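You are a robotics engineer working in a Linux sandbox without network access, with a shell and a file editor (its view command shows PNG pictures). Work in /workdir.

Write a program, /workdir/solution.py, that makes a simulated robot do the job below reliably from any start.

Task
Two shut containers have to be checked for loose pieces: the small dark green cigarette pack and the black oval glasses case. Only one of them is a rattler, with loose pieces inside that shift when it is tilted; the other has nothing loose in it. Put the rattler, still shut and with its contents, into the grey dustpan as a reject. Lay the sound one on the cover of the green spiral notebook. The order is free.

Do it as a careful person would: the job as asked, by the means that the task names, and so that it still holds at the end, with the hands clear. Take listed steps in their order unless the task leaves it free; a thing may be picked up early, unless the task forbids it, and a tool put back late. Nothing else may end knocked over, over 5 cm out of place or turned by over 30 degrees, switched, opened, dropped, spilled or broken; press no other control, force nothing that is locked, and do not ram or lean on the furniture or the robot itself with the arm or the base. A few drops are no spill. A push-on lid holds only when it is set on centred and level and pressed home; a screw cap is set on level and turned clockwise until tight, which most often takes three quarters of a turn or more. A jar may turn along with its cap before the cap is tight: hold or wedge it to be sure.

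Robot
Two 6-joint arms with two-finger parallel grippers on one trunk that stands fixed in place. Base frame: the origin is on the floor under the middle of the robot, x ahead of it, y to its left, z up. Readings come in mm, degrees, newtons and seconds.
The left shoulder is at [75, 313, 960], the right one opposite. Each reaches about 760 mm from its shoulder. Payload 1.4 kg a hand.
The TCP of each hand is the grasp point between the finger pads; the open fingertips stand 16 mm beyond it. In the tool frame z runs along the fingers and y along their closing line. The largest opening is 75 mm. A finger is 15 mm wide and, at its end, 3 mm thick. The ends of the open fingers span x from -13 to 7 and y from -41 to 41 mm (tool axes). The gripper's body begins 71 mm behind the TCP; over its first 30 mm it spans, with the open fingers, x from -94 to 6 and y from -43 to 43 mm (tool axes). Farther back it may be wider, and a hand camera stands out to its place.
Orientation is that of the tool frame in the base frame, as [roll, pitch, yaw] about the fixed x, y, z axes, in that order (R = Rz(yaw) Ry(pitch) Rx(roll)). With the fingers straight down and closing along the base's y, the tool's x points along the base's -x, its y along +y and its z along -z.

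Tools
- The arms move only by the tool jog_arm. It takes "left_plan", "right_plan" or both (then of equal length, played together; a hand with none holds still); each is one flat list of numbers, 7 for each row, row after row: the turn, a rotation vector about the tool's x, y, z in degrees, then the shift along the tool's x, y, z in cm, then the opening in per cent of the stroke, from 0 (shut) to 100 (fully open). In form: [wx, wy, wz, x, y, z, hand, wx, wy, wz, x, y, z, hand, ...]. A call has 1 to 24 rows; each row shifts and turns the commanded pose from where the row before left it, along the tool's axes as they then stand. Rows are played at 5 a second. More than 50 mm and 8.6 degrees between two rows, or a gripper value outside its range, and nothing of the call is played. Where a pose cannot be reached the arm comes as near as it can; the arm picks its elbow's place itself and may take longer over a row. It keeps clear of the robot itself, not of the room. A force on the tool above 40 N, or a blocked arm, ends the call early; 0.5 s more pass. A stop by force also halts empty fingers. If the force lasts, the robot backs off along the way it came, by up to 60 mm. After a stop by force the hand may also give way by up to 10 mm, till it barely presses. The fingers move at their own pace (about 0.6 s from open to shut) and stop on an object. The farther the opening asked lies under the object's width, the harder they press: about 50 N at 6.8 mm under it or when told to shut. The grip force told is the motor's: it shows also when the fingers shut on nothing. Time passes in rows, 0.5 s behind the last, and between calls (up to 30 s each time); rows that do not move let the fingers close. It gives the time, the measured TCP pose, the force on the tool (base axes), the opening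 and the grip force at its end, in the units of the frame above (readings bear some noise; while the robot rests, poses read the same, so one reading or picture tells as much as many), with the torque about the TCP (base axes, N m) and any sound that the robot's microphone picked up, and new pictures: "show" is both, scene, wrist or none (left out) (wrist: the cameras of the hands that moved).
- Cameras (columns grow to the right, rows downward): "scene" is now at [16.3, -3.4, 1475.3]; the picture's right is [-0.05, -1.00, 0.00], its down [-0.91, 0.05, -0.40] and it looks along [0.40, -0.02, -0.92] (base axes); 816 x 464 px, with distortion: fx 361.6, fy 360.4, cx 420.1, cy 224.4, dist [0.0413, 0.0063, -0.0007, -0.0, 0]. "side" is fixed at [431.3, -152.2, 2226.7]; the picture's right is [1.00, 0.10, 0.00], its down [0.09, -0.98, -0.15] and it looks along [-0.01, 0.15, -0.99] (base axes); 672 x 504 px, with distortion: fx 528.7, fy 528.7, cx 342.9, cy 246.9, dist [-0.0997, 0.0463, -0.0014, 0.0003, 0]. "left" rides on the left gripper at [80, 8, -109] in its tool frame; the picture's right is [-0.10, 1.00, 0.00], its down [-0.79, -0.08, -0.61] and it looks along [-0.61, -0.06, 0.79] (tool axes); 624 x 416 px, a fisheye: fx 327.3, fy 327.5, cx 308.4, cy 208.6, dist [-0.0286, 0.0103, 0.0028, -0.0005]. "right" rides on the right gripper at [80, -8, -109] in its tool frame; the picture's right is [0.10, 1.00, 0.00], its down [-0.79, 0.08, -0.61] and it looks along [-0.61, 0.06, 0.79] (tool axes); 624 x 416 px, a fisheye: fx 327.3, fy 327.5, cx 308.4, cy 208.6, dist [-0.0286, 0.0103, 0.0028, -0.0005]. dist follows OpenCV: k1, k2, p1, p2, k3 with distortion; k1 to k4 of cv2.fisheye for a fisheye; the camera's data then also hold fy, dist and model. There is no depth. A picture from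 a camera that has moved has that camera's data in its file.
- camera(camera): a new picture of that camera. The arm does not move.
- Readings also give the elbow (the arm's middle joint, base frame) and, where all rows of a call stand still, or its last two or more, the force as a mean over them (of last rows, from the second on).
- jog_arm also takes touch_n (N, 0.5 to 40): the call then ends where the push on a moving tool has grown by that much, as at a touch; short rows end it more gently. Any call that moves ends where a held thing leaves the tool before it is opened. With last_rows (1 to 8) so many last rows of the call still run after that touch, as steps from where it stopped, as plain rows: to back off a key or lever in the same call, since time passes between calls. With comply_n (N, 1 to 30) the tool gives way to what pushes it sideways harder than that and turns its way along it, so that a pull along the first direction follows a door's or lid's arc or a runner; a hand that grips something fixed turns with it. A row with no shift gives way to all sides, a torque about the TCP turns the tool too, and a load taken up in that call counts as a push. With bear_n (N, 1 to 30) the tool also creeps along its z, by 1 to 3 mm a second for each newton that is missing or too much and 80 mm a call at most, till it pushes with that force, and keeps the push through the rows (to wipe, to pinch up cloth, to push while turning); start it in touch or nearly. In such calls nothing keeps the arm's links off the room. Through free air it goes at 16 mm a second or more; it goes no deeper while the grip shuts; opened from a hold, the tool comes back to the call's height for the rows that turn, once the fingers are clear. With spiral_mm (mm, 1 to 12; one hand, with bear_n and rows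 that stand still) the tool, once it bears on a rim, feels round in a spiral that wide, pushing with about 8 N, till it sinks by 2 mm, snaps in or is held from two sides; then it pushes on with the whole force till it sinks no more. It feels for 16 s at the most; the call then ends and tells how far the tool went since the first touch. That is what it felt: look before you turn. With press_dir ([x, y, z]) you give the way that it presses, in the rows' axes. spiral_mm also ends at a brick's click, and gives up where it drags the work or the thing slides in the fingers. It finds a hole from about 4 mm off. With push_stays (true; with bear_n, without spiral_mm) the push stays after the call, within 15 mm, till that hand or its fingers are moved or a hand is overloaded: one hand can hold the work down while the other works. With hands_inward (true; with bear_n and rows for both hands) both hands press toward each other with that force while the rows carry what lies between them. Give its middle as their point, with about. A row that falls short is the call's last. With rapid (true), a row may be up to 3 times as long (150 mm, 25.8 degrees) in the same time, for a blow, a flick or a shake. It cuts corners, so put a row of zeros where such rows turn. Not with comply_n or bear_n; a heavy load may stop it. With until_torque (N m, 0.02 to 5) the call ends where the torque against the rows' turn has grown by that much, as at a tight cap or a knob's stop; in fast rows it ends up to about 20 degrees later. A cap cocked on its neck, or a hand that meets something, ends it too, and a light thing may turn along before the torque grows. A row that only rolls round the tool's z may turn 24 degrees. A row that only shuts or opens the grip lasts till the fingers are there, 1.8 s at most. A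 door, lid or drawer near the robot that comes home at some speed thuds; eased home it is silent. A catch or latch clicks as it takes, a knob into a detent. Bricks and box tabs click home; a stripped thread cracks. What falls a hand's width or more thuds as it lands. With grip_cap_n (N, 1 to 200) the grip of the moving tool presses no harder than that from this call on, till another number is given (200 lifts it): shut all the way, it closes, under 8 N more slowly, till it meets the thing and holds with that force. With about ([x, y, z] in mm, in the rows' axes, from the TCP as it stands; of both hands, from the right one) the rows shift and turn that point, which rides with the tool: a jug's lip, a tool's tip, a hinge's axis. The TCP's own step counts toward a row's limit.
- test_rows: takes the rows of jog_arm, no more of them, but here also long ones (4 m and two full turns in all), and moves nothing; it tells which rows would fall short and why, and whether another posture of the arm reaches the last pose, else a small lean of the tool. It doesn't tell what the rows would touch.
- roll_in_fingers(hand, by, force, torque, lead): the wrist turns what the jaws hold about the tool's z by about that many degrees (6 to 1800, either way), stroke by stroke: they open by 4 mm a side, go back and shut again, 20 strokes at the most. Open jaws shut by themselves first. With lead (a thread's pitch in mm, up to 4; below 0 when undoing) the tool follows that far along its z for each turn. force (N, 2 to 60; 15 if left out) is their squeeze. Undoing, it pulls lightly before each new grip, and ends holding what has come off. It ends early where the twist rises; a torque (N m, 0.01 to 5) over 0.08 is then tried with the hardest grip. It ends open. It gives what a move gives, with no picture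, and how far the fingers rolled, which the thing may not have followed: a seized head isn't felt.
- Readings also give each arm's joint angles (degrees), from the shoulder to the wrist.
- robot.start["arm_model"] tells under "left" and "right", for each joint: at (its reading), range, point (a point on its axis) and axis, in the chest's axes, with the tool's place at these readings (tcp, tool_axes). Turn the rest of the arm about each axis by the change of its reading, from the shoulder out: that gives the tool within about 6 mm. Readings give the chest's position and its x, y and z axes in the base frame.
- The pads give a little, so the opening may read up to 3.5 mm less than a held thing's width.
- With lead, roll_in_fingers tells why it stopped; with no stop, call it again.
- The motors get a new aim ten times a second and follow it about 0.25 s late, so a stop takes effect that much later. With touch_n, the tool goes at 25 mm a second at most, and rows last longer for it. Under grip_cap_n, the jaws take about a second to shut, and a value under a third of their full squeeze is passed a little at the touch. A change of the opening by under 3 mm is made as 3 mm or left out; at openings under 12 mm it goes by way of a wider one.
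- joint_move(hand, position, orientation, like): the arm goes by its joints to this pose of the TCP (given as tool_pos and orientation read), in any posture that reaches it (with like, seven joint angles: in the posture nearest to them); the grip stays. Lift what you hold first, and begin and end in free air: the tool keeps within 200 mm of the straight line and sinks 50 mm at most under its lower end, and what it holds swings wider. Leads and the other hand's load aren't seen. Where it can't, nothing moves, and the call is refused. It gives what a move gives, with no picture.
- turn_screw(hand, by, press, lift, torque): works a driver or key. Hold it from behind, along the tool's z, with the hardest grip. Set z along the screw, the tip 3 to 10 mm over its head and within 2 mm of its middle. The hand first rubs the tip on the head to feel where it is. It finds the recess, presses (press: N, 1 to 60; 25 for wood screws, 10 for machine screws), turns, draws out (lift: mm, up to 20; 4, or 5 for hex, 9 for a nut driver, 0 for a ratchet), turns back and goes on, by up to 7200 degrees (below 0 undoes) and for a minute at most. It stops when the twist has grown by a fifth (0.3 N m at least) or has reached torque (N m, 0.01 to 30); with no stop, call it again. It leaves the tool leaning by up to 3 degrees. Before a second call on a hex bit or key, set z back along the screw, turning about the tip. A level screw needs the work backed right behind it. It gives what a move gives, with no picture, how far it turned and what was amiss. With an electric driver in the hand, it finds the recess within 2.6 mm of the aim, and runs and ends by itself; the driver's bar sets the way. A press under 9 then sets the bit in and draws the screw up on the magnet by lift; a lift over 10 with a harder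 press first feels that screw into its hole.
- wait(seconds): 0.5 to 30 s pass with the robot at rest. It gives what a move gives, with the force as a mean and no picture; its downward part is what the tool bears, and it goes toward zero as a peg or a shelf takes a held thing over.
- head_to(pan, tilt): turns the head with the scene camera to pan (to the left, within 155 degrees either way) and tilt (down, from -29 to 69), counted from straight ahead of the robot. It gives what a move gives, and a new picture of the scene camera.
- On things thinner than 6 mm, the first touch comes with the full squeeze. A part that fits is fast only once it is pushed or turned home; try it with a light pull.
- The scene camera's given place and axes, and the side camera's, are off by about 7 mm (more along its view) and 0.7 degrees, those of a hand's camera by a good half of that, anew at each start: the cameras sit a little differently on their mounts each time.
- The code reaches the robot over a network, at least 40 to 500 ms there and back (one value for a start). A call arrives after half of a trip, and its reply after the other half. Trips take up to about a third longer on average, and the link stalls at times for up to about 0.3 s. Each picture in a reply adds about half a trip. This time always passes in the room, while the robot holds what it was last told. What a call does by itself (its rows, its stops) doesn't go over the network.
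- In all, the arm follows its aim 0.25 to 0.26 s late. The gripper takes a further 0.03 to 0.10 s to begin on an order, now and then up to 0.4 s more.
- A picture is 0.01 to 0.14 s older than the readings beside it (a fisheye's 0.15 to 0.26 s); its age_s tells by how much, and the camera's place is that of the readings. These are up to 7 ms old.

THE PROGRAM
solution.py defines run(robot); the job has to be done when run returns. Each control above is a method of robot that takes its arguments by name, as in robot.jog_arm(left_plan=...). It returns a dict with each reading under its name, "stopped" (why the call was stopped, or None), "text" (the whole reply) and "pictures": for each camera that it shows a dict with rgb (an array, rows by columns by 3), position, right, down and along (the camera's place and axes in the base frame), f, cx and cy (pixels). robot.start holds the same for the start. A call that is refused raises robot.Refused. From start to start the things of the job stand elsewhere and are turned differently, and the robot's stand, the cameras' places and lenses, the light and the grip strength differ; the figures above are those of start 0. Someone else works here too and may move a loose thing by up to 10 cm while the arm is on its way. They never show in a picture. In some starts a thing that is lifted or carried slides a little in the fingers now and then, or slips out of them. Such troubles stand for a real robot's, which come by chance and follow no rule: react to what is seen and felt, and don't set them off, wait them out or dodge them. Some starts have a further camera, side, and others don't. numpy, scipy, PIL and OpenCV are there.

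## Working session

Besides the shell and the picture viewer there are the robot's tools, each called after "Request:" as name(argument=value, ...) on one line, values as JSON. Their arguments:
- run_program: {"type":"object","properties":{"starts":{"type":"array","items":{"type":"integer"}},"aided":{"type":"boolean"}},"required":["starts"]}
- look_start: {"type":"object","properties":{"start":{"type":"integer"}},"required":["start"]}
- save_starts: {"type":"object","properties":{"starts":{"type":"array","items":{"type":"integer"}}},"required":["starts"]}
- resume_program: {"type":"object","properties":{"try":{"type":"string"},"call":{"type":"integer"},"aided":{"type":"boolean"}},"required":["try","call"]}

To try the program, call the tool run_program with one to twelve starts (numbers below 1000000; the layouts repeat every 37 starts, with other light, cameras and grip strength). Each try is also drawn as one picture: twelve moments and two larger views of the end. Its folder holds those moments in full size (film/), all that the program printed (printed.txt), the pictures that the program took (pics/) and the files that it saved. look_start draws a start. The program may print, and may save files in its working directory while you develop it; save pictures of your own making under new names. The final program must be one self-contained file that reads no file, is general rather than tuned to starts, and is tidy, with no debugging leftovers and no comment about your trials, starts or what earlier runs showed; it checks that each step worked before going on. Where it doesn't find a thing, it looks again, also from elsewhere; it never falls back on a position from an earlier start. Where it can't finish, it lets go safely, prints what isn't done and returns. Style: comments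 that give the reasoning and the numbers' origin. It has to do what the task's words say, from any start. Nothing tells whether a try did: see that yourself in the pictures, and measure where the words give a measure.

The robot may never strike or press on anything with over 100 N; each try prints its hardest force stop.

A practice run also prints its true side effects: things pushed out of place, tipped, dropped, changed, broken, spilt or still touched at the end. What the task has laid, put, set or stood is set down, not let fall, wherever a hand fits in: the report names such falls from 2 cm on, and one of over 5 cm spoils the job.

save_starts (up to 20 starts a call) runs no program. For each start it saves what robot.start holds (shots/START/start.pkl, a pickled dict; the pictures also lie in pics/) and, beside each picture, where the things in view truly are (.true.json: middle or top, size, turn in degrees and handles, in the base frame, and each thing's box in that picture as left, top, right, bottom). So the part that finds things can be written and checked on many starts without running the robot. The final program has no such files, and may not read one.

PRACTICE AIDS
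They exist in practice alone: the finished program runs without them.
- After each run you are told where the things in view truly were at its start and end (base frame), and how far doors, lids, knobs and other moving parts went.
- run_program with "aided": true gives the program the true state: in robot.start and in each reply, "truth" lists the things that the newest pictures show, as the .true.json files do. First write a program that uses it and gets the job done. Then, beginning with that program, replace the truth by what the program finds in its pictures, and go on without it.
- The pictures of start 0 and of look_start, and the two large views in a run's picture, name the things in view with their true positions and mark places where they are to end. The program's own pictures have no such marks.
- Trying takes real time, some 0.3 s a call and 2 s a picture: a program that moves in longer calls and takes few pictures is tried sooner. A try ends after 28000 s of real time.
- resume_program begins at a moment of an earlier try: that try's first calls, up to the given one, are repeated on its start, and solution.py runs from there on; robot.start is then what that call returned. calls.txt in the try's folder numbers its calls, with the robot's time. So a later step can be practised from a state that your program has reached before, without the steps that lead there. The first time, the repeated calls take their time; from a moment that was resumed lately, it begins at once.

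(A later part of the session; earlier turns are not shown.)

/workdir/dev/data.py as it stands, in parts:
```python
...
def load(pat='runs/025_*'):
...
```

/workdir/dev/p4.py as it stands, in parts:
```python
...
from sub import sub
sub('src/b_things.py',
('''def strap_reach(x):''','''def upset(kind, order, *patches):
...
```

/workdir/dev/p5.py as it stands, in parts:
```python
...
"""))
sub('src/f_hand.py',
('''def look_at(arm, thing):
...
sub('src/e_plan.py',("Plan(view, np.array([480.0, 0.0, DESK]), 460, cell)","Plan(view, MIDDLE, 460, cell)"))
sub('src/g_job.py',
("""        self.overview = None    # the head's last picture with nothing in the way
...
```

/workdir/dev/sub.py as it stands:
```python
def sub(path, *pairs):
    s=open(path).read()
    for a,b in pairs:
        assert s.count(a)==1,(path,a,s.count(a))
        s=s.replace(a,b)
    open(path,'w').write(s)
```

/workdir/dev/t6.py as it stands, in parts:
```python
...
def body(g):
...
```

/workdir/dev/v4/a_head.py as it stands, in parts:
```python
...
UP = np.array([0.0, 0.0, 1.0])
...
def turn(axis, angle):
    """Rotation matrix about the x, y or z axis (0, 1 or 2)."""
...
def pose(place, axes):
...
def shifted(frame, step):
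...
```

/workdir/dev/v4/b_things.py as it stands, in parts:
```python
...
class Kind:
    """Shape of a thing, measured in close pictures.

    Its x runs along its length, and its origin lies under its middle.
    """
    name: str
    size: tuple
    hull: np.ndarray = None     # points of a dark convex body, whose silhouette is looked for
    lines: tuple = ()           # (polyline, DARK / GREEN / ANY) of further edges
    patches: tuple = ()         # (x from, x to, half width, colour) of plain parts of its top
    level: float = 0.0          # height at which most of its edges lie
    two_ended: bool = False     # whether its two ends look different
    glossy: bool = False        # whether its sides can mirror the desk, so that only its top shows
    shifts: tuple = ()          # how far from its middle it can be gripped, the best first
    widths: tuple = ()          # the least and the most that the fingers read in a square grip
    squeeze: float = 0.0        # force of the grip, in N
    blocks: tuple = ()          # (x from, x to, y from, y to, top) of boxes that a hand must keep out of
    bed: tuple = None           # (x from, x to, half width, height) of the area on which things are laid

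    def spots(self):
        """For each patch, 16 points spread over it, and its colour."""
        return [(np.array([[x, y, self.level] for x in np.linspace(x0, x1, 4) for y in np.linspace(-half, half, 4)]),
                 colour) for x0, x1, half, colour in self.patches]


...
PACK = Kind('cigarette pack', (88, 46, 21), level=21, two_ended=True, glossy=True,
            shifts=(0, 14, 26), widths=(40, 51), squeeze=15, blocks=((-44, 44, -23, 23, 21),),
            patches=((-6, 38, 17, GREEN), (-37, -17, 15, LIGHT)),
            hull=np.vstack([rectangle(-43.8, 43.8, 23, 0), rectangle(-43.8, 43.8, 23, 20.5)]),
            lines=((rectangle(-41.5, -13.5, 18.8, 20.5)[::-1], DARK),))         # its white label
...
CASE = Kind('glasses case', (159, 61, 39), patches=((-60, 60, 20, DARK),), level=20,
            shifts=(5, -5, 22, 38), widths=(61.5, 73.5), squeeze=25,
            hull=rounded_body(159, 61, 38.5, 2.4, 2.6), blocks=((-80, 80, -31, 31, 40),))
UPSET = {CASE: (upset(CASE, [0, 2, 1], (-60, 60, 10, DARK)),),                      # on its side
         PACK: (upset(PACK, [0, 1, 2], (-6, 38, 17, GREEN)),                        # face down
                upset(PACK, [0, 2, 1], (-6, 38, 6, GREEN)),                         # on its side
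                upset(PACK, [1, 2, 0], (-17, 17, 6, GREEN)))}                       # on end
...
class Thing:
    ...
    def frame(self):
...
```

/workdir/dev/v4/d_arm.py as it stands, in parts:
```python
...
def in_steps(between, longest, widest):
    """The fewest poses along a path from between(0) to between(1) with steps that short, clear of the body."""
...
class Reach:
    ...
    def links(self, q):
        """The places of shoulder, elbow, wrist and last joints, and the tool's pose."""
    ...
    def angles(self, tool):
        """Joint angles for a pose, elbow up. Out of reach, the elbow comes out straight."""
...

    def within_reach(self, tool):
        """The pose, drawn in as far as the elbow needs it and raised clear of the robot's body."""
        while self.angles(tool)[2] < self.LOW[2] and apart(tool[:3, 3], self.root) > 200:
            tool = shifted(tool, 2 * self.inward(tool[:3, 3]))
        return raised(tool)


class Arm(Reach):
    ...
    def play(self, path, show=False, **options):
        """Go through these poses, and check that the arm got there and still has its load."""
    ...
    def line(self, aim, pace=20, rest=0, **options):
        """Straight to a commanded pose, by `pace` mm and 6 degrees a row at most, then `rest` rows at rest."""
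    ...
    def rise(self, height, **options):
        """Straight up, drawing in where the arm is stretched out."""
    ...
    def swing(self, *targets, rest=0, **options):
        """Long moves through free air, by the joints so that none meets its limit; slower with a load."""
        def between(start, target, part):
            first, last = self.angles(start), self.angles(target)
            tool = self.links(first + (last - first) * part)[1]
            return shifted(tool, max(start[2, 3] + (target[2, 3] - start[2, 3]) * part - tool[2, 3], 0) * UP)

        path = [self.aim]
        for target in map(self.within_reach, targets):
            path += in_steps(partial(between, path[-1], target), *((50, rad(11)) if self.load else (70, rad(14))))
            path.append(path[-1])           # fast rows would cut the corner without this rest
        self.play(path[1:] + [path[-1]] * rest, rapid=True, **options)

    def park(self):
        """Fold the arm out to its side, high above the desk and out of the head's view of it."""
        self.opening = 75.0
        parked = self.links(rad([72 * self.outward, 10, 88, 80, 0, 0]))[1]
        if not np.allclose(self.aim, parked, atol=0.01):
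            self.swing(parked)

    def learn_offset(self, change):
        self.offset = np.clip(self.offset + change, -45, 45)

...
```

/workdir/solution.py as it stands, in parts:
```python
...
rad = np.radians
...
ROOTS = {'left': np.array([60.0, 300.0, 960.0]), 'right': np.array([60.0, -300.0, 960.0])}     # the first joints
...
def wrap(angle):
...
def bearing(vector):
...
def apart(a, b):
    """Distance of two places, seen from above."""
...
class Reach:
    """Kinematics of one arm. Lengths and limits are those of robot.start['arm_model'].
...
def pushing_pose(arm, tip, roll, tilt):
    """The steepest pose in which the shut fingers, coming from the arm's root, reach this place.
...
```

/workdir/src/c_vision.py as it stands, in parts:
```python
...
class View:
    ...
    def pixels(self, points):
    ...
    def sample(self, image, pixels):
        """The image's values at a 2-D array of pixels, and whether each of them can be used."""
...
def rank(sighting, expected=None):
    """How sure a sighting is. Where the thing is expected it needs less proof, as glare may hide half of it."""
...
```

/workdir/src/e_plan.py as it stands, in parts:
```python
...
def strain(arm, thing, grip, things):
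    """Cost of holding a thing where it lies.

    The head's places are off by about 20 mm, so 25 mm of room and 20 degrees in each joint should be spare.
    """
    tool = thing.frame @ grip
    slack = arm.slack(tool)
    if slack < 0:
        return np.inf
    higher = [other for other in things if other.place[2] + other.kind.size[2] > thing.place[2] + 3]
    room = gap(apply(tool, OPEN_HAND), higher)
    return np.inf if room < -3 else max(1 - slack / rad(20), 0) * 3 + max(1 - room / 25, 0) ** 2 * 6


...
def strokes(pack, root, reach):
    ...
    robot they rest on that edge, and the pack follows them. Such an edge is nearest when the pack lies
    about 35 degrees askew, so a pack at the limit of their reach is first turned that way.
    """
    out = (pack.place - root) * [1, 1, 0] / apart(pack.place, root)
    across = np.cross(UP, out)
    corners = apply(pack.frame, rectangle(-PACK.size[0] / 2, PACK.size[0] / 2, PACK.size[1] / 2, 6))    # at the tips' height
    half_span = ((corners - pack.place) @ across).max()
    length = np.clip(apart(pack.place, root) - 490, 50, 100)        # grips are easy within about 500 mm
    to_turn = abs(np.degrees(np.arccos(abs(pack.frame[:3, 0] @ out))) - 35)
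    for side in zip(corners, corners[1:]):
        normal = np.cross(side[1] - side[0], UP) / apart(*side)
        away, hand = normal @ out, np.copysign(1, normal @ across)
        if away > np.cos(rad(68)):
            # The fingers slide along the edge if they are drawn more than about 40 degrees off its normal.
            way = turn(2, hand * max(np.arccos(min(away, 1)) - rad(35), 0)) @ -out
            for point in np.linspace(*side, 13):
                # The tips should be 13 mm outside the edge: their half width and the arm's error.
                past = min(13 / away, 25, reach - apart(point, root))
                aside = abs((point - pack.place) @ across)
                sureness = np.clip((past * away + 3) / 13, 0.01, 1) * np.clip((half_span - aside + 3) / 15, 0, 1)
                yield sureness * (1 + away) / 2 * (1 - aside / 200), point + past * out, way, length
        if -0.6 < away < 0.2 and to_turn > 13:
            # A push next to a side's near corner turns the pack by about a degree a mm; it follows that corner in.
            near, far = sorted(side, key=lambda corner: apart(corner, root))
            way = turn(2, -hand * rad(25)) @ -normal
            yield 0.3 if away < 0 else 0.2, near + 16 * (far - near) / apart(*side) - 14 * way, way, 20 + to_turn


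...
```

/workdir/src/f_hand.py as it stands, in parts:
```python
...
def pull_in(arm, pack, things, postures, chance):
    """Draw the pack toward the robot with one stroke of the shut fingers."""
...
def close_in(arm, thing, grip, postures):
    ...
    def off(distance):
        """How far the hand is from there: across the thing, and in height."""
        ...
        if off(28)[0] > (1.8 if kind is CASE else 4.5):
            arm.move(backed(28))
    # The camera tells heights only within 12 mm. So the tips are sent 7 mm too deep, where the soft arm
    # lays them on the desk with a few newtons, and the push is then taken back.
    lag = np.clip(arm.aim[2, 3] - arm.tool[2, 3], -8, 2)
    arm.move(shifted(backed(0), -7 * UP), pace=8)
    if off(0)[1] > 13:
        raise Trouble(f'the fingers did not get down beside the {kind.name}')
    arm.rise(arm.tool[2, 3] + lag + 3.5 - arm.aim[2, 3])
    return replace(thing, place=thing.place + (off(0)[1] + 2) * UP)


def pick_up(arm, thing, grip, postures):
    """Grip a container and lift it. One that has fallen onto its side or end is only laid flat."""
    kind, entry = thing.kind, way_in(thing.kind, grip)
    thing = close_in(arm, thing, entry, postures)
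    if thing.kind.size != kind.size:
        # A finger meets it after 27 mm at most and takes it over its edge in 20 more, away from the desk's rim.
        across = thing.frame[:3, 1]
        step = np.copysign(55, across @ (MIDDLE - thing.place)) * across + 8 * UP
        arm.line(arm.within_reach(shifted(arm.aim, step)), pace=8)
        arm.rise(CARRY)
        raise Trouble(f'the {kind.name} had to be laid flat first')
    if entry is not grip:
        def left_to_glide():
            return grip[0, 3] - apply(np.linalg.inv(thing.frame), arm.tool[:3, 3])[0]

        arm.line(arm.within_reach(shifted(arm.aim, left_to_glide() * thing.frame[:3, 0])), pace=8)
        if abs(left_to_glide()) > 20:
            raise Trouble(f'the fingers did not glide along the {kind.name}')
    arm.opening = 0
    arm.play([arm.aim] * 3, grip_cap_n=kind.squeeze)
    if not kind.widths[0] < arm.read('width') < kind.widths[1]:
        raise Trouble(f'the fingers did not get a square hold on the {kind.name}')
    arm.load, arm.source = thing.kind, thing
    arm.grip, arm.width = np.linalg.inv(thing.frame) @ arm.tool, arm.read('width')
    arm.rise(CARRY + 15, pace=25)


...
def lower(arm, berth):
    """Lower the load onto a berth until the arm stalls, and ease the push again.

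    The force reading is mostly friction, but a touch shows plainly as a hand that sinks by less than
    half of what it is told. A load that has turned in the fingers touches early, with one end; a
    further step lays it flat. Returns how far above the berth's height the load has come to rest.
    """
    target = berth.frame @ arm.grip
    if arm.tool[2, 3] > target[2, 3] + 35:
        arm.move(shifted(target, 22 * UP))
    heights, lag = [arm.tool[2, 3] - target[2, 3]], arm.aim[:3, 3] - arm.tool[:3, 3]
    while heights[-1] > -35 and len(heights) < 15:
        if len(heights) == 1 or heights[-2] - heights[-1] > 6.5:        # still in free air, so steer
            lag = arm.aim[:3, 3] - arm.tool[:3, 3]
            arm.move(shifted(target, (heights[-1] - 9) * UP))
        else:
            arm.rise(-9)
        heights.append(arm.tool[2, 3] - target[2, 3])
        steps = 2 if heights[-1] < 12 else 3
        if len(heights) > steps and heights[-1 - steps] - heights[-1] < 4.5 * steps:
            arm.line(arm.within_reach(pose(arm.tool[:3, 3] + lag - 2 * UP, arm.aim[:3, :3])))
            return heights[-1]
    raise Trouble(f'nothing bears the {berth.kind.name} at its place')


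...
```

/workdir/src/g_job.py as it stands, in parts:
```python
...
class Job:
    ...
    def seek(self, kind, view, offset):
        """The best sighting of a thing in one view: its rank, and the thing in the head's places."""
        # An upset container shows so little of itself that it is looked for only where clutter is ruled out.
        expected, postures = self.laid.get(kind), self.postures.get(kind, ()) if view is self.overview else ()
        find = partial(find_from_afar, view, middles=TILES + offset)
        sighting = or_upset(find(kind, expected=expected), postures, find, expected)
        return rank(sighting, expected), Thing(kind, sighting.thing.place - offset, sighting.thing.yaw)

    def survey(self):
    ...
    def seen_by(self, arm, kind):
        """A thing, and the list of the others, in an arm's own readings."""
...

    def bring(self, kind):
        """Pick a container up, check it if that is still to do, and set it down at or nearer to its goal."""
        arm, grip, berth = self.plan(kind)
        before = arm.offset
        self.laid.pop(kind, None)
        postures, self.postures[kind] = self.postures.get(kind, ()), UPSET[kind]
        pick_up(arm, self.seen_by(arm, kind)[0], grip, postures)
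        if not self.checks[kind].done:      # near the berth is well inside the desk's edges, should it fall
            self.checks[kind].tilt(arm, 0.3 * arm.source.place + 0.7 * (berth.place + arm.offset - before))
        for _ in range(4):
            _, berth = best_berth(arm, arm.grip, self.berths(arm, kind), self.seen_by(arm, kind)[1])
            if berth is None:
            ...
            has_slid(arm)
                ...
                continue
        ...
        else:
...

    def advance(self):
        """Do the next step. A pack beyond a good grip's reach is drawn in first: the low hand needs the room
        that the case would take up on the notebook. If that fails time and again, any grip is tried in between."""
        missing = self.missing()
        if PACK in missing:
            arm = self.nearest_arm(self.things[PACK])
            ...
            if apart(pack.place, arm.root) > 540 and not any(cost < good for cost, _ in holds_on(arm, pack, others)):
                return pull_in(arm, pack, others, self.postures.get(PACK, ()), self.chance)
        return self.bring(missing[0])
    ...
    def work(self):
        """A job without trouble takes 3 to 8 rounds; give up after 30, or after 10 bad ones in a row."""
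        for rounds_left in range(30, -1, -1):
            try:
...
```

View /workdir/runs/042_start181/pics/089_scene.png

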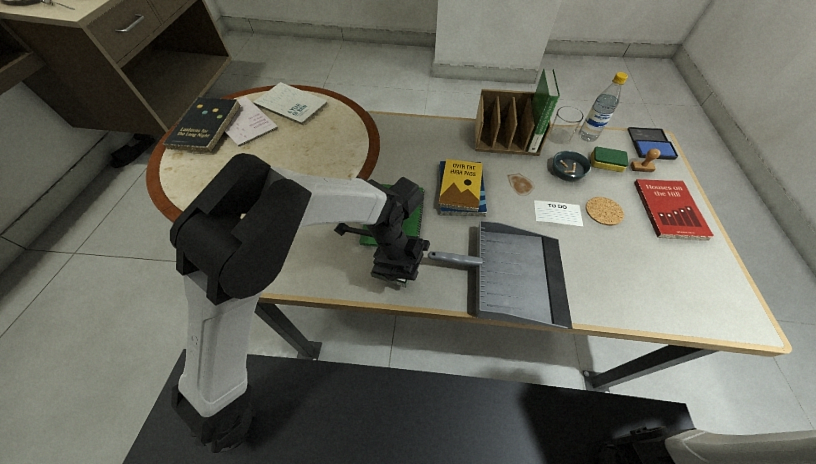

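```bash
cd /workdir; python3 dev/t35.py '042_start163' | cut -c1-170 | head -14; python3 dev/t35.py '042_start178' | cut -c1-170 | head -16; cat dev/t39.py | head -40
```

```text
042163 5 r723 y-85 l57 h12 c-1 (-6 57 6) (-24 8 3) -> 14 -35 20°
042163 13 r739 y-62 l54 h11 c-1 (-24 50 11) (-25 7 4) -> 14 -22 8°
042163 21 r752 y-55 l53 h12 c-1 (-34 45 4) (-26 12 6) -> 13 -15 7°
042163 29 r773 y-46 l66 h6 c-1 (-28 -17 4) (-110 -5 10) -> 0 0 0°
042163 37 r773 y-45 l69 h7 c-1 (-22 -1 13) (-103 -10 9) -> -2 1 0°
042163 45 r770 y-45 l68 h7 c-1 (-22 6 9) (-103 -9 10) -> -21 -33 101°
042163 55 r743 y-44 l64 h10 c-1 (11 41 7) (-62 52 20) -> -51 23 167°
042178 5 r742 y-74 l53 h12 c-1 (-20 53 0) (-21 14 1) -> 9 -30 13°
042178 13 r752 y-59 l54 h11 c-1 (-30 50 12) (-24 9 4) -> 15 -22 8°
042178 21 r767 y-49 l69 h11 c-1 (-8 49 20) (-103 38 -2) -> 0 0 0°
042178 29 r767 y-49 l68 h11 c-1 (-8 50 21) (-105 38 -2) -> -1 0 0°
042178 37 r766 y-49 l69 h10 c-1 (-8 49 21) (-100 40 -1) -> 0 0 0°
042178 45 r766 y-49 l69 h11 c-1 (-7 49 21) (-107 38 -2) -> -0 -1 0°
042178 53 r766 y-49 l68 h11 c-1 (-8 49 20) (-102 37 -2) -> 0 0 0°
042178 61 r766 y-49 l68 h11 c-1 (-7 49 21) (-105 35 -1) -> 0 0 0°
042178 69 r766 y-48 l68 h10 c-1 (-8 47 20) (-103 36 -2) -> 0 0 0°
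042178 77 r766 y-49 l68 h11 c-1 (-6 50 21) (-104 37 -1) -> -2 0 1°
042178 85 r764 y-48 l68 h11 c-1 (-5 46 20) (-103 31 -1) -> 0 0 0°
042178 93 r764 y-48 l68 h11 c-1 (-4 50 21) (-102 34 -1) -> -6 -0 1°
042178 101 r759 y-47 l68 h10 c-1 (1 44 22) (-96 31 -2) -> -21 -4 -10°
042178 109 r738 y-56 l69 h-4 c+1 (22 34 18) (-63 33 16) -> -108 20 -42°
042178 117 r628 y80 l33 h-7 c+1 (39 -6 5) (-52 -3 3) -> -93 14 -10°
import sys,glob,pickle; sys.path.insert(0,'dev')
exec(open('dev/vt.py').read()); exec(open('src/d_arm.py').read()); exec(open('src/e_plan.py').read())
from PIL import Image
K=Reach('left'); rng=np.random.default_rng(0); rows=[]
for r in (600,700,725,740,755):
    row=[]
    for psi in (0,10,25,45,60,75,88,-80,-15):
        im=np.full((200,200,3),255,np.uint8); P=Thing(PACK,np.array([60+r,300,DESK]),rad(psi)); t=time.time()
        px=lambda p:(int(100-(p[1]-300)*.8),int(75-(p[0]-60-r)*.8))
        cv2.polylines(im,[np.array([px(p) for p in apply(P.frame,rectangle(-44,44,23,0))])],True,(0,120,0),1)
        for _ in range(3):
            path=best_stroke(K,P,[],np.eye(3),rng)
            if path:
                a,b=apply(path[0],TIP),apply(path[-1],TIP); cv2.arrowedLine(im,px(a),px(b),(255,0,0),1)
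                cv2.polylines(im,[np.array([px(p) for p in apply(path[0],[[6,0,-40],[6,0,17],[-6,0,13],[-25,0,-12]])])],False,(0,0,255),1)
        cv2.putText(im,'%d %d %.1fs'%(r,psi,(time.time()-t)/3),(2,195),0,.45,(0,0,0)); row.append(im)
    rows.append(np.hstack(row))
Image.fromarray(np.vstack(rows)).save('dev/m1.png')
```

```bash
cd /workdir; grep -A9 "== pull_in" runs/042_start163/trace.txt | head -32 | cut -c1-130; python3 - <<'EOF'
import sys; sys.path.insert(0,'/workdir')
from solution import *
arm=Reach('left')
for ty in (-5,-3,0,3,5):
  for tx in (0,4):
    tilt=Rotation.from_rotvec(rad([tx,ty,0])).as_matrix()
    print(ty,tx,[[next(r for r in range(800,0,-2) if pushing_pose(arm,np.array([60+r,300,z+6.]),roll,tilt) is not None) for roll in (np.pi/2,-np.pi/2)] for z in (715,743,760)])
EOF
```

```text
== pull_in pack [768 318 743] 97
4 l t13.8 n19 at[792 317 850] err[2 2 13] e45 F[3 -0 2] w0.0 g42 T[769 314 753] t0  
   see pack [784 317 717] 97  q0.96 s1.00 [-1.6 -1.9] TRUE [769 314 753] 8.0 t0
5 l t18.8 n19 at[762 368 775] err[-1 -3 4] e50 F[-1 -1 1] w0.0 g42 T[769 314 753] t0  
   see pack [783 320 717] 97  q0.88 s0.61 [0.0 -3.3] TRUE [769 314 753] 8.0 t0
6 l t20.8 n5 at[761 374 732] err[-1 -2 4] e46 F[-8 -1 3] w0.0 g43 T[769 314 753] t0  
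7 l t22.4 n4 at[754 354 730] err[2 13 -1] e46 F[11 2 -6] w0.0 g43 T[772 308 753] t0  
8 l t23.9 n4 at[746 325 731] err[4 16 -0] e46 F[6 2 -2] w0.0 g43 T[782 287 753] t0  
9 l t26.1 n7 at[739 312 836] err[-3 3 -15] e45 F[10 1 -3] w0.0 g42 T[786 280 753] t0  
== survey
--
== pull_in pack [799 281 717] 117
12 l t37.6 n19 at[791 316 812] err[-2 -2 3] e48 F[-4 0 3] w0.0 g42 T[786 280 753] t0  
   see pack [802 284 714] 117  q0.90 s1.00 [-0.4 -1.7] TRUE [786 280 753] 28.0 t0
13 l t42.5 n19 at[760 332 771] err[-3 -2 2] e49 F[-5 -0 2] w0.0 g42 T[786 280 753] t0  
   see pack [799 284 715] 116  q0.86 s0.63 [-0.9 -2.3] TRUE [786 280 753] 28.0 t0
14 l t44.4 n4 at[762 333 736] err[-0 -1 7] e47 F[-3 0 1] w0.0 g42 T[786 280 753] t0  
15 l t45.7 n3 at[761 314 734] err[2 5 9] e48 F[-12 -1 4] w0.0 g42 T[790 272 753] t0  
16 l t47.1 n3 at[760 291 729] err[-0 5 5] e47 F[-8 0 3] w0.0 g42 T[800 258 753] t0  
17 l t49.4 n7 at[758 288 832] err[-2 1 -12] e51 F[-9 0 0] w0.0 g42 T[800 258 753] t0  
== survey
--
== pull_in pack [816 262 714] 125
20 l t61.1 n17 at[795 311 813] err[1 0 6] e46 F[-3 -1 0] w0.0 g46 T[800 258 753] t0  
   see pack [812 261 713] 123  q0.83 s0.67 [-1.9 -0.6] TRUE [800 258 753] 36.0 t0
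21 l t63.5 n6 at[767 309 779] err[0 3 11] e49 F[-4 -0 3] w0.0 g45 T[800 258 753] t0  
   see pack [811 259 712] 121  q0.84 s0.61 [-0.7 -1.3] TRUE [800 258 753] 36.0 t0
22 l t65.8 n6 at[765 305 727] err[0 3 9] e43 F[-12 0 6] w0.0 g46 T[800 258 753] t0  
23 l t66.9 n2 at[772 290 738] err[4 4 18] e46 F[-3 -1 4] w0.0 g45 T[803 253 753] t0  
24 l t68.1 n2 at[771 272 728] err[1 5 9] e45 F[-12 -0 6] w0.0 g46 T[813 243 753] t0  
25 l t70.2 n7 at[770 270 833] err[0 3 -6] e53 F[4 1 -2] w0.0 g45 T[813 243 753] t0  
== survey
-5 0 [[746, 746], [752, 752], [754, 754]]
-5 4 [[746, 746], [752, 752], [754, 754]]
-3 0 [[748, 748], [754, 754], [758, 758]]
-3 4 [[748, 748], [754, 754], [758, 756]]
0 0 [[750, 750], [758, 758], [760, 760]]
0 4 [[750, 750], [758, 756], [762, 760]]
3 0 [[752, 752], [760, 760], [764, 764]]
3 4 [[752, 750], [760, 758], [764, 762]]
5 0 [[752, 752], [760, 760], [764, 764]]
5 4 [[752, 750], [760, 760], [764, 764]]
```

```bash
cd /workdir; cat > dev/t44.py <<'EOF'
import sys,glob,json,numpy as np
sys.path.insert(0,'/workdir')
from solution import *
seen={}
for f in sorted(glob.glob('shots/*/pics/*scene*.true.json')+glob.glob('shots/*/*scene*.true.json')):
    n=int(f.split('/')[1]); d=json.load(open(f)); d=d if isinstance(d,list) else d.get('things',d)
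    for t in d:
        if t['name']=='cigarette pack': seen.setdefault(n%37,[]).append((n,t))
rows=[]
for l,v in seen.items():
    for n,t in v[:2]:
        c=np.array(t.get('centre') or t.get('middle')); r=apart(c,ROOTS['left']); psi=np.degrees(wrap(2*(rad(t['yaw']+90)-bearing(c-ROOTS['left']))))/2
        rows.append((r,l,n,psi))
for r in sorted(rows)[::-1][:22]: print('r %.0f layout %d start %d psi %.0f'%r)
print(len(seen))
EOF
python3 dev/t44.py
```

```text
r 741 layout 34 start 108 psi 1
r 741 layout 34 start 34 psi 1
r 740 layout 25 start 25 psi 25
r 739 layout 30 start 104 psi -75
r 739 layout 30 start 30 psi -75
r 738 layout 21 start 21 psi -62
r 736 layout 35 start 109 psi -37
r 736 layout 35 start 35 psi -37
r 734 layout 27 start 101 psi -57
r 734 layout 27 start 27 psi -57
r 716 layout 1 start 112 psi 85
r 716 layout 1 start 1 psi 85
r 714 layout 2 start 113 psi -36
r 714 layout 2 start 2 psi -36
r 710 layout 20 start 20 psi -22
r 709 layout 15 start 15 psi -83
r 709 layout 9 start 9 psi 37
r 697 layout 29 start 103 psi 85
r 697 layout 29 start 29 psi 85
r 692 layout 22 start 22 psi -6
r 691 layout 3 start 114 psi -11
r 691 layout 3 start 3 psi -11
37
```

```bash
cd /workdir; mkdir -p dev/v5; cp src/*.py dev/v5/; cat > dev/p1.py <<'EOF'
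import sys; sys.path.insert(0,'dev')
from sub import sub
sub('src/d_arm.py',
('''    def within_reach(self, tool):
        """The pose, drawn in as far as the elbow needs it and raised clear of the robot's body."""
        while self.angles(tool)[2] < self.LOW[2] and apart(tool[:3, 3], self.root) > 200:''',
'''    def within_reach(self, tool, elbow=LOW[2]):
        """The pose, drawn in till the elbow is bent that far, and raised clear of the robot's body."""
        while self.angles(tool)[2] < elbow and apart(tool[:3, 3], self.root) > 200:'''),
('''        """Long moves through free air, by the joints so that none meets its limit; slower with a load."""
        def between(start, target, part):
            first, last = self.angles(start), self.angles(target)
            tool = self.links(first + (last - first) * part)[1]
            return shifted(tool, max(start[2, 3] + (target[2, 3] - start[2, 3]) * part - tool[2, 3], 0) * UP)

        path = [self.aim]
        for target in map(self.within_reach, targets):
            path += in_steps(partial(between, path[-1], target), *((50, rad(11)) if self.load else (70, rad(14))))
            path.append(path[-1])           # fast rows would cut the corner without this rest
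        self.play(path[1:] + [path[-1]] * rest, rapid=True, **options)
''',
'''        """Long moves through free air, by the joints so that none meets its limit; slower with a load.

        When a nearly straight elbow bends or stretches fast, the hand strays up to 50 mm above or below
        its readings. So the swing keeps it bent by 50 degrees, and the rest goes by 3 mm a row.
        """
        def between(start, target, part):
            first, last = self.angles(start), self.angles(target)
            tool = self.links(first + (last - first) * part)[1]
            return shifted(tool, max(start[2, 3] + (target[2, 3] - start[2, 3]) * part - tool[2, 3], 0) * UP)

        def creep(start, target):
            return list(np.linspace(start, target, 1 + int(np.ceil(apart(start[:3, 3], target[:3, 3]) / 3))))[1:]

        bent = partial(self.within_reach, elbow=rad(50))
        path = [self.aim] + creep(self.aim, bent(self.aim))
        for target in map(bent, targets):
            path += in_steps(partial(between, path[-1], target), *((50, rad(11)) if self.load else (70, rad(14))))
            path.append(path[-1])           # fast rows would cut the corner without this rest
        path += creep(path[-1], self.within_reach(targets[-1]))
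        self.play(path[1:] + [path[-1]] * rest, rapid=True, **options)
'''))
sub('src/f_hand.py',
("arm.rise(arm.tool[2, 3] + lag + 3.5 - arm.aim[2, 3])","arm.rise(arm.tool[2, 3] + lag + 5.5 - arm.aim[2, 3])"),
("        arm.line(arm.within_reach(shifted(arm.aim, left_to_glide() * thing.frame[:3, 0])), pace=8)",
 "        # The tips rise a little as they go, or they might jam on the desk.\n        arm.line(arm.within_reach(shifted(arm.aim, left_to_glide() * thing.frame[:3, 0] + 2 * UP)), pace=8)"),
("            arm.line(arm.within_reach(pose(arm.tool[:3, 3] + lag - 2 * UP, arm.aim[:3, :3])))",
 "            # The arm would only begin to rise 8 mm below its command; at 5 mm it hardly presses any more.\n            arm.line(arm.within_reach(pose(arm.tool[:3, 3] + lag * [1, 1, 0] + 5 * UP, arm.aim[:3, :3])))"))
sub('src/b_things.py',("shifts=(0, 14, 26),","shifts=(0, 14, -14, 26, -26),"),("shifts=(5, -5, 22, 38),","shifts=(5, -5, 22, -22, 38),"),
("# how far from its middle it can be gripped, the best first","# how far short of its middle it can be gripped"))
sub('src/e_plan.py',
("    return np.inf if room < -3 else max(1 - slack / rad(20), 0) * 3 + max(1 - room / 25, 0) ** 2 * 6",
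 "    if room < -12:\n        return np.inf\n    return max(1 - slack / rad(20), 0) * 3 + max(1 - room / 25, 0) ** 2 * 6 + max(-room, 0) * 2"),
("    The head's places are off by about 20 mm, so 25 mm of room and 20 degrees in each joint should be spare.",
 "    The head's places are off by about 20 mm, so 25 mm of room and 20 degrees in each joint should be spare.\n    A hand that seems to lack a few millimetres may still fit, and is the last resort."),
('''    to_turn = abs(np.degrees(np.arccos(abs(pack.frame[:3, 0] @ out))) - 35)
''','''    askew = np.degrees(np.arccos(abs(pack.frame[:3, 0] @ out)))
'''),
('''                sureness = np.clip((past * away + 3) / 13, 0.01, 1) * np.clip((half_span - aside + 3) / 15, 0, 1)
                yield sureness * (1 + away) / 2 * (1 - aside / 200), point + past * out, way, length
        if -0.6 < away < 0.2 and to_turn > 13:
            # A push next to a side's near corner turns the pack by about a degree a mm; it follows that corner in.
            near, far = sorted(side, key=lambda corner: apart(corner, root))
            way = turn(2, -hand * rad(25)) @ -normal
            yield 0.3 if away < 0 else 0.2, near + 16 * (far - near) / apart(*side) - 14 * way, way, 20 + to_turn
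''','''                sureness = np.clip((half_span - aside + 3) / 15, 0, 1) / (1 + np.exp((4 - past * away) / 3))
                if past > -15:          # tips that press on the near half can flip the pack
                    yield sureness * (1 + away) / 2 * (1 - aside / 200), point + past * out, way, length
        if apart(*side) > PACK.size[0] - 1:
            # A push next to the end of a long side turns the pack by about a degree a mm. It begins 14 mm off.
            near, far = sorted(side, key=lambda corner: apart(corner, root))
            run = (far - near) / apart(near, far)
            if askew < 22 and away < 0.2:       # the near end goes aside, and the fingers follow it in
                way = turn(2, -hand * rad(25)) @ -normal
                yield 0.3 if away < 0 else 0.2, near + 16 * run - 14 * way, way, 55 - askew
            elif askew > 52 and away < 0:       # the far end goes out, which swings the other one in
                yield 0.27, far - 10 * run + 14 * normal, -normal, askew - 24
'''))
sub('src/g_job.py',
('''        return rank(sighting, expected), Thing(kind, sighting.thing.place - offset, sighting.thing.yaw)
''','''        thing = Thing(kind, sighting.thing.place - offset, sighting.thing.yaw)
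        novel = self.overview.sample(self.overview.novel, self.overview.pixels([[thing.place]]))[0].item()
        return rank(sighting, expected) * (1 if novel or kind.hull is None else 0.75), thing
'''),
('''that the case would take up on the notebook. If that fails time and again, any grip is tried in between."""
        missing = self.missing()
        if PACK in missing:''','''that the case would take up on the notebook. If that fails time and again, any grip is tried in between,
        and in the end the case goes first."""
        missing = self.missing()
        if missing == [PACK] or PACK in missing and self.misses < 7:'''),
('''                return pull_in(arm, pack, others, self.postures.get(PACK, ()), self.chance)''',
'''                return pull_in(arm, pack, others, self.touch(PACK), self.chance)'''),
('''        self.laid.pop(kind, None)
        postures, self.postures[kind] = self.postures.get(kind, ()), UPSET[kind]
        pick_up(arm, self.seen_by(arm, kind)[0], grip, postures)''','''        pick_up(arm, self.seen_by(arm, kind)[0], grip, self.touch(kind))'''),
('''    def bring(self, kind):''','''    def touch(self, kind):
        """Note that a container is about to be touched, which may upset it. Returns how else it may lie already."""
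        self.laid.pop(kind, None)
        postures, self.postures[kind] = self.postures.get(kind, ()), UPSET[kind]
        return postures

    def bring(self, kind):'''),
("give up after 30, or","give up after 40, or"),("range(30, -1, -1)","range(40, -1, -1)"))
EOF
python3 dev/p1.py && sh dev/build.sh dev/tail.py && export OMP_NUM_THREADS=1 && sed -i 's/for r in (600,700,725,740,755)/for r in (700,730,745,760)/' dev/t39.py && python3 dev/t39.py
```

```text
(no output)
```

View /workdir/dev/m1.png

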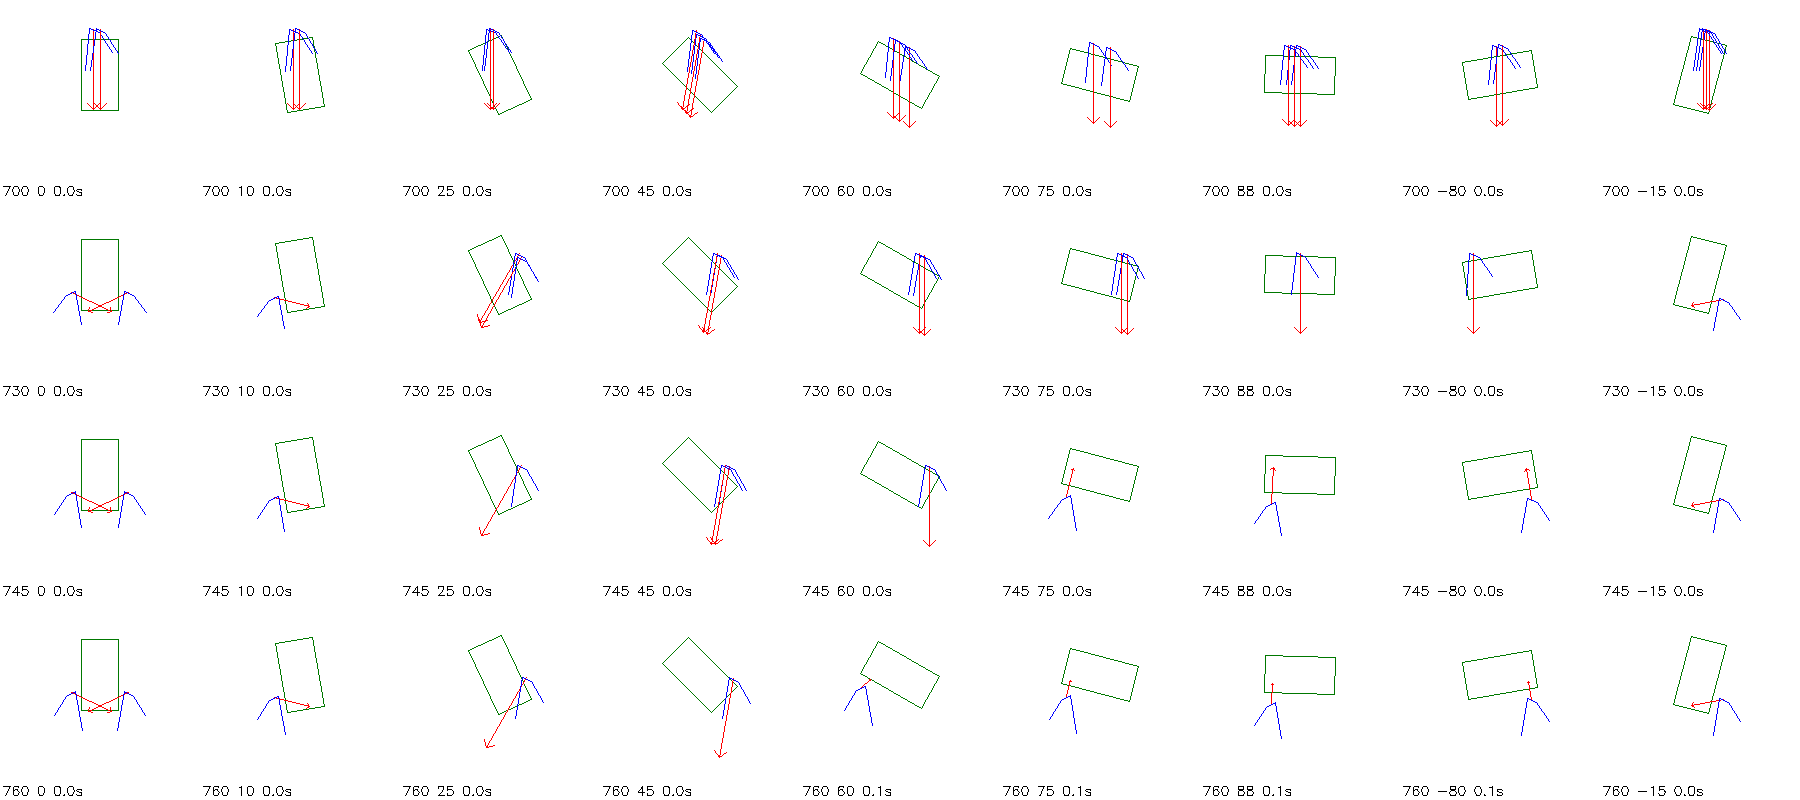

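```bash
cd /workdir; cat > dev/p1.py <<'EOF'
import sys; sys.path.insert(0,'dev')
from sub import sub
sub('src/e_plan.py',
("if past > -15:  ","if past > -20:  "),
("            run = (far - near) / apart(near, far)\n","            run, spare = (far - near) / apart(near, far), reach - apart(far, root)\n"),
('''            elif askew > 52 and away < 0:       # the far end goes out, which swings the other one in
                yield 0.27, far - 10 * run + 14 * normal, -normal, askew - 24''',
'''            elif askew > 52 and away < 0 and spare > 5:     # the far end goes out, which swings the other one in
                yield 0.27, far - 10 * run + 14 * normal, -normal, 14 + min(askew - 38, spare)'''))
EOF
python3 dev/p1.py && sh dev/build.sh dev/tail.py
```

```text
(no output)
```

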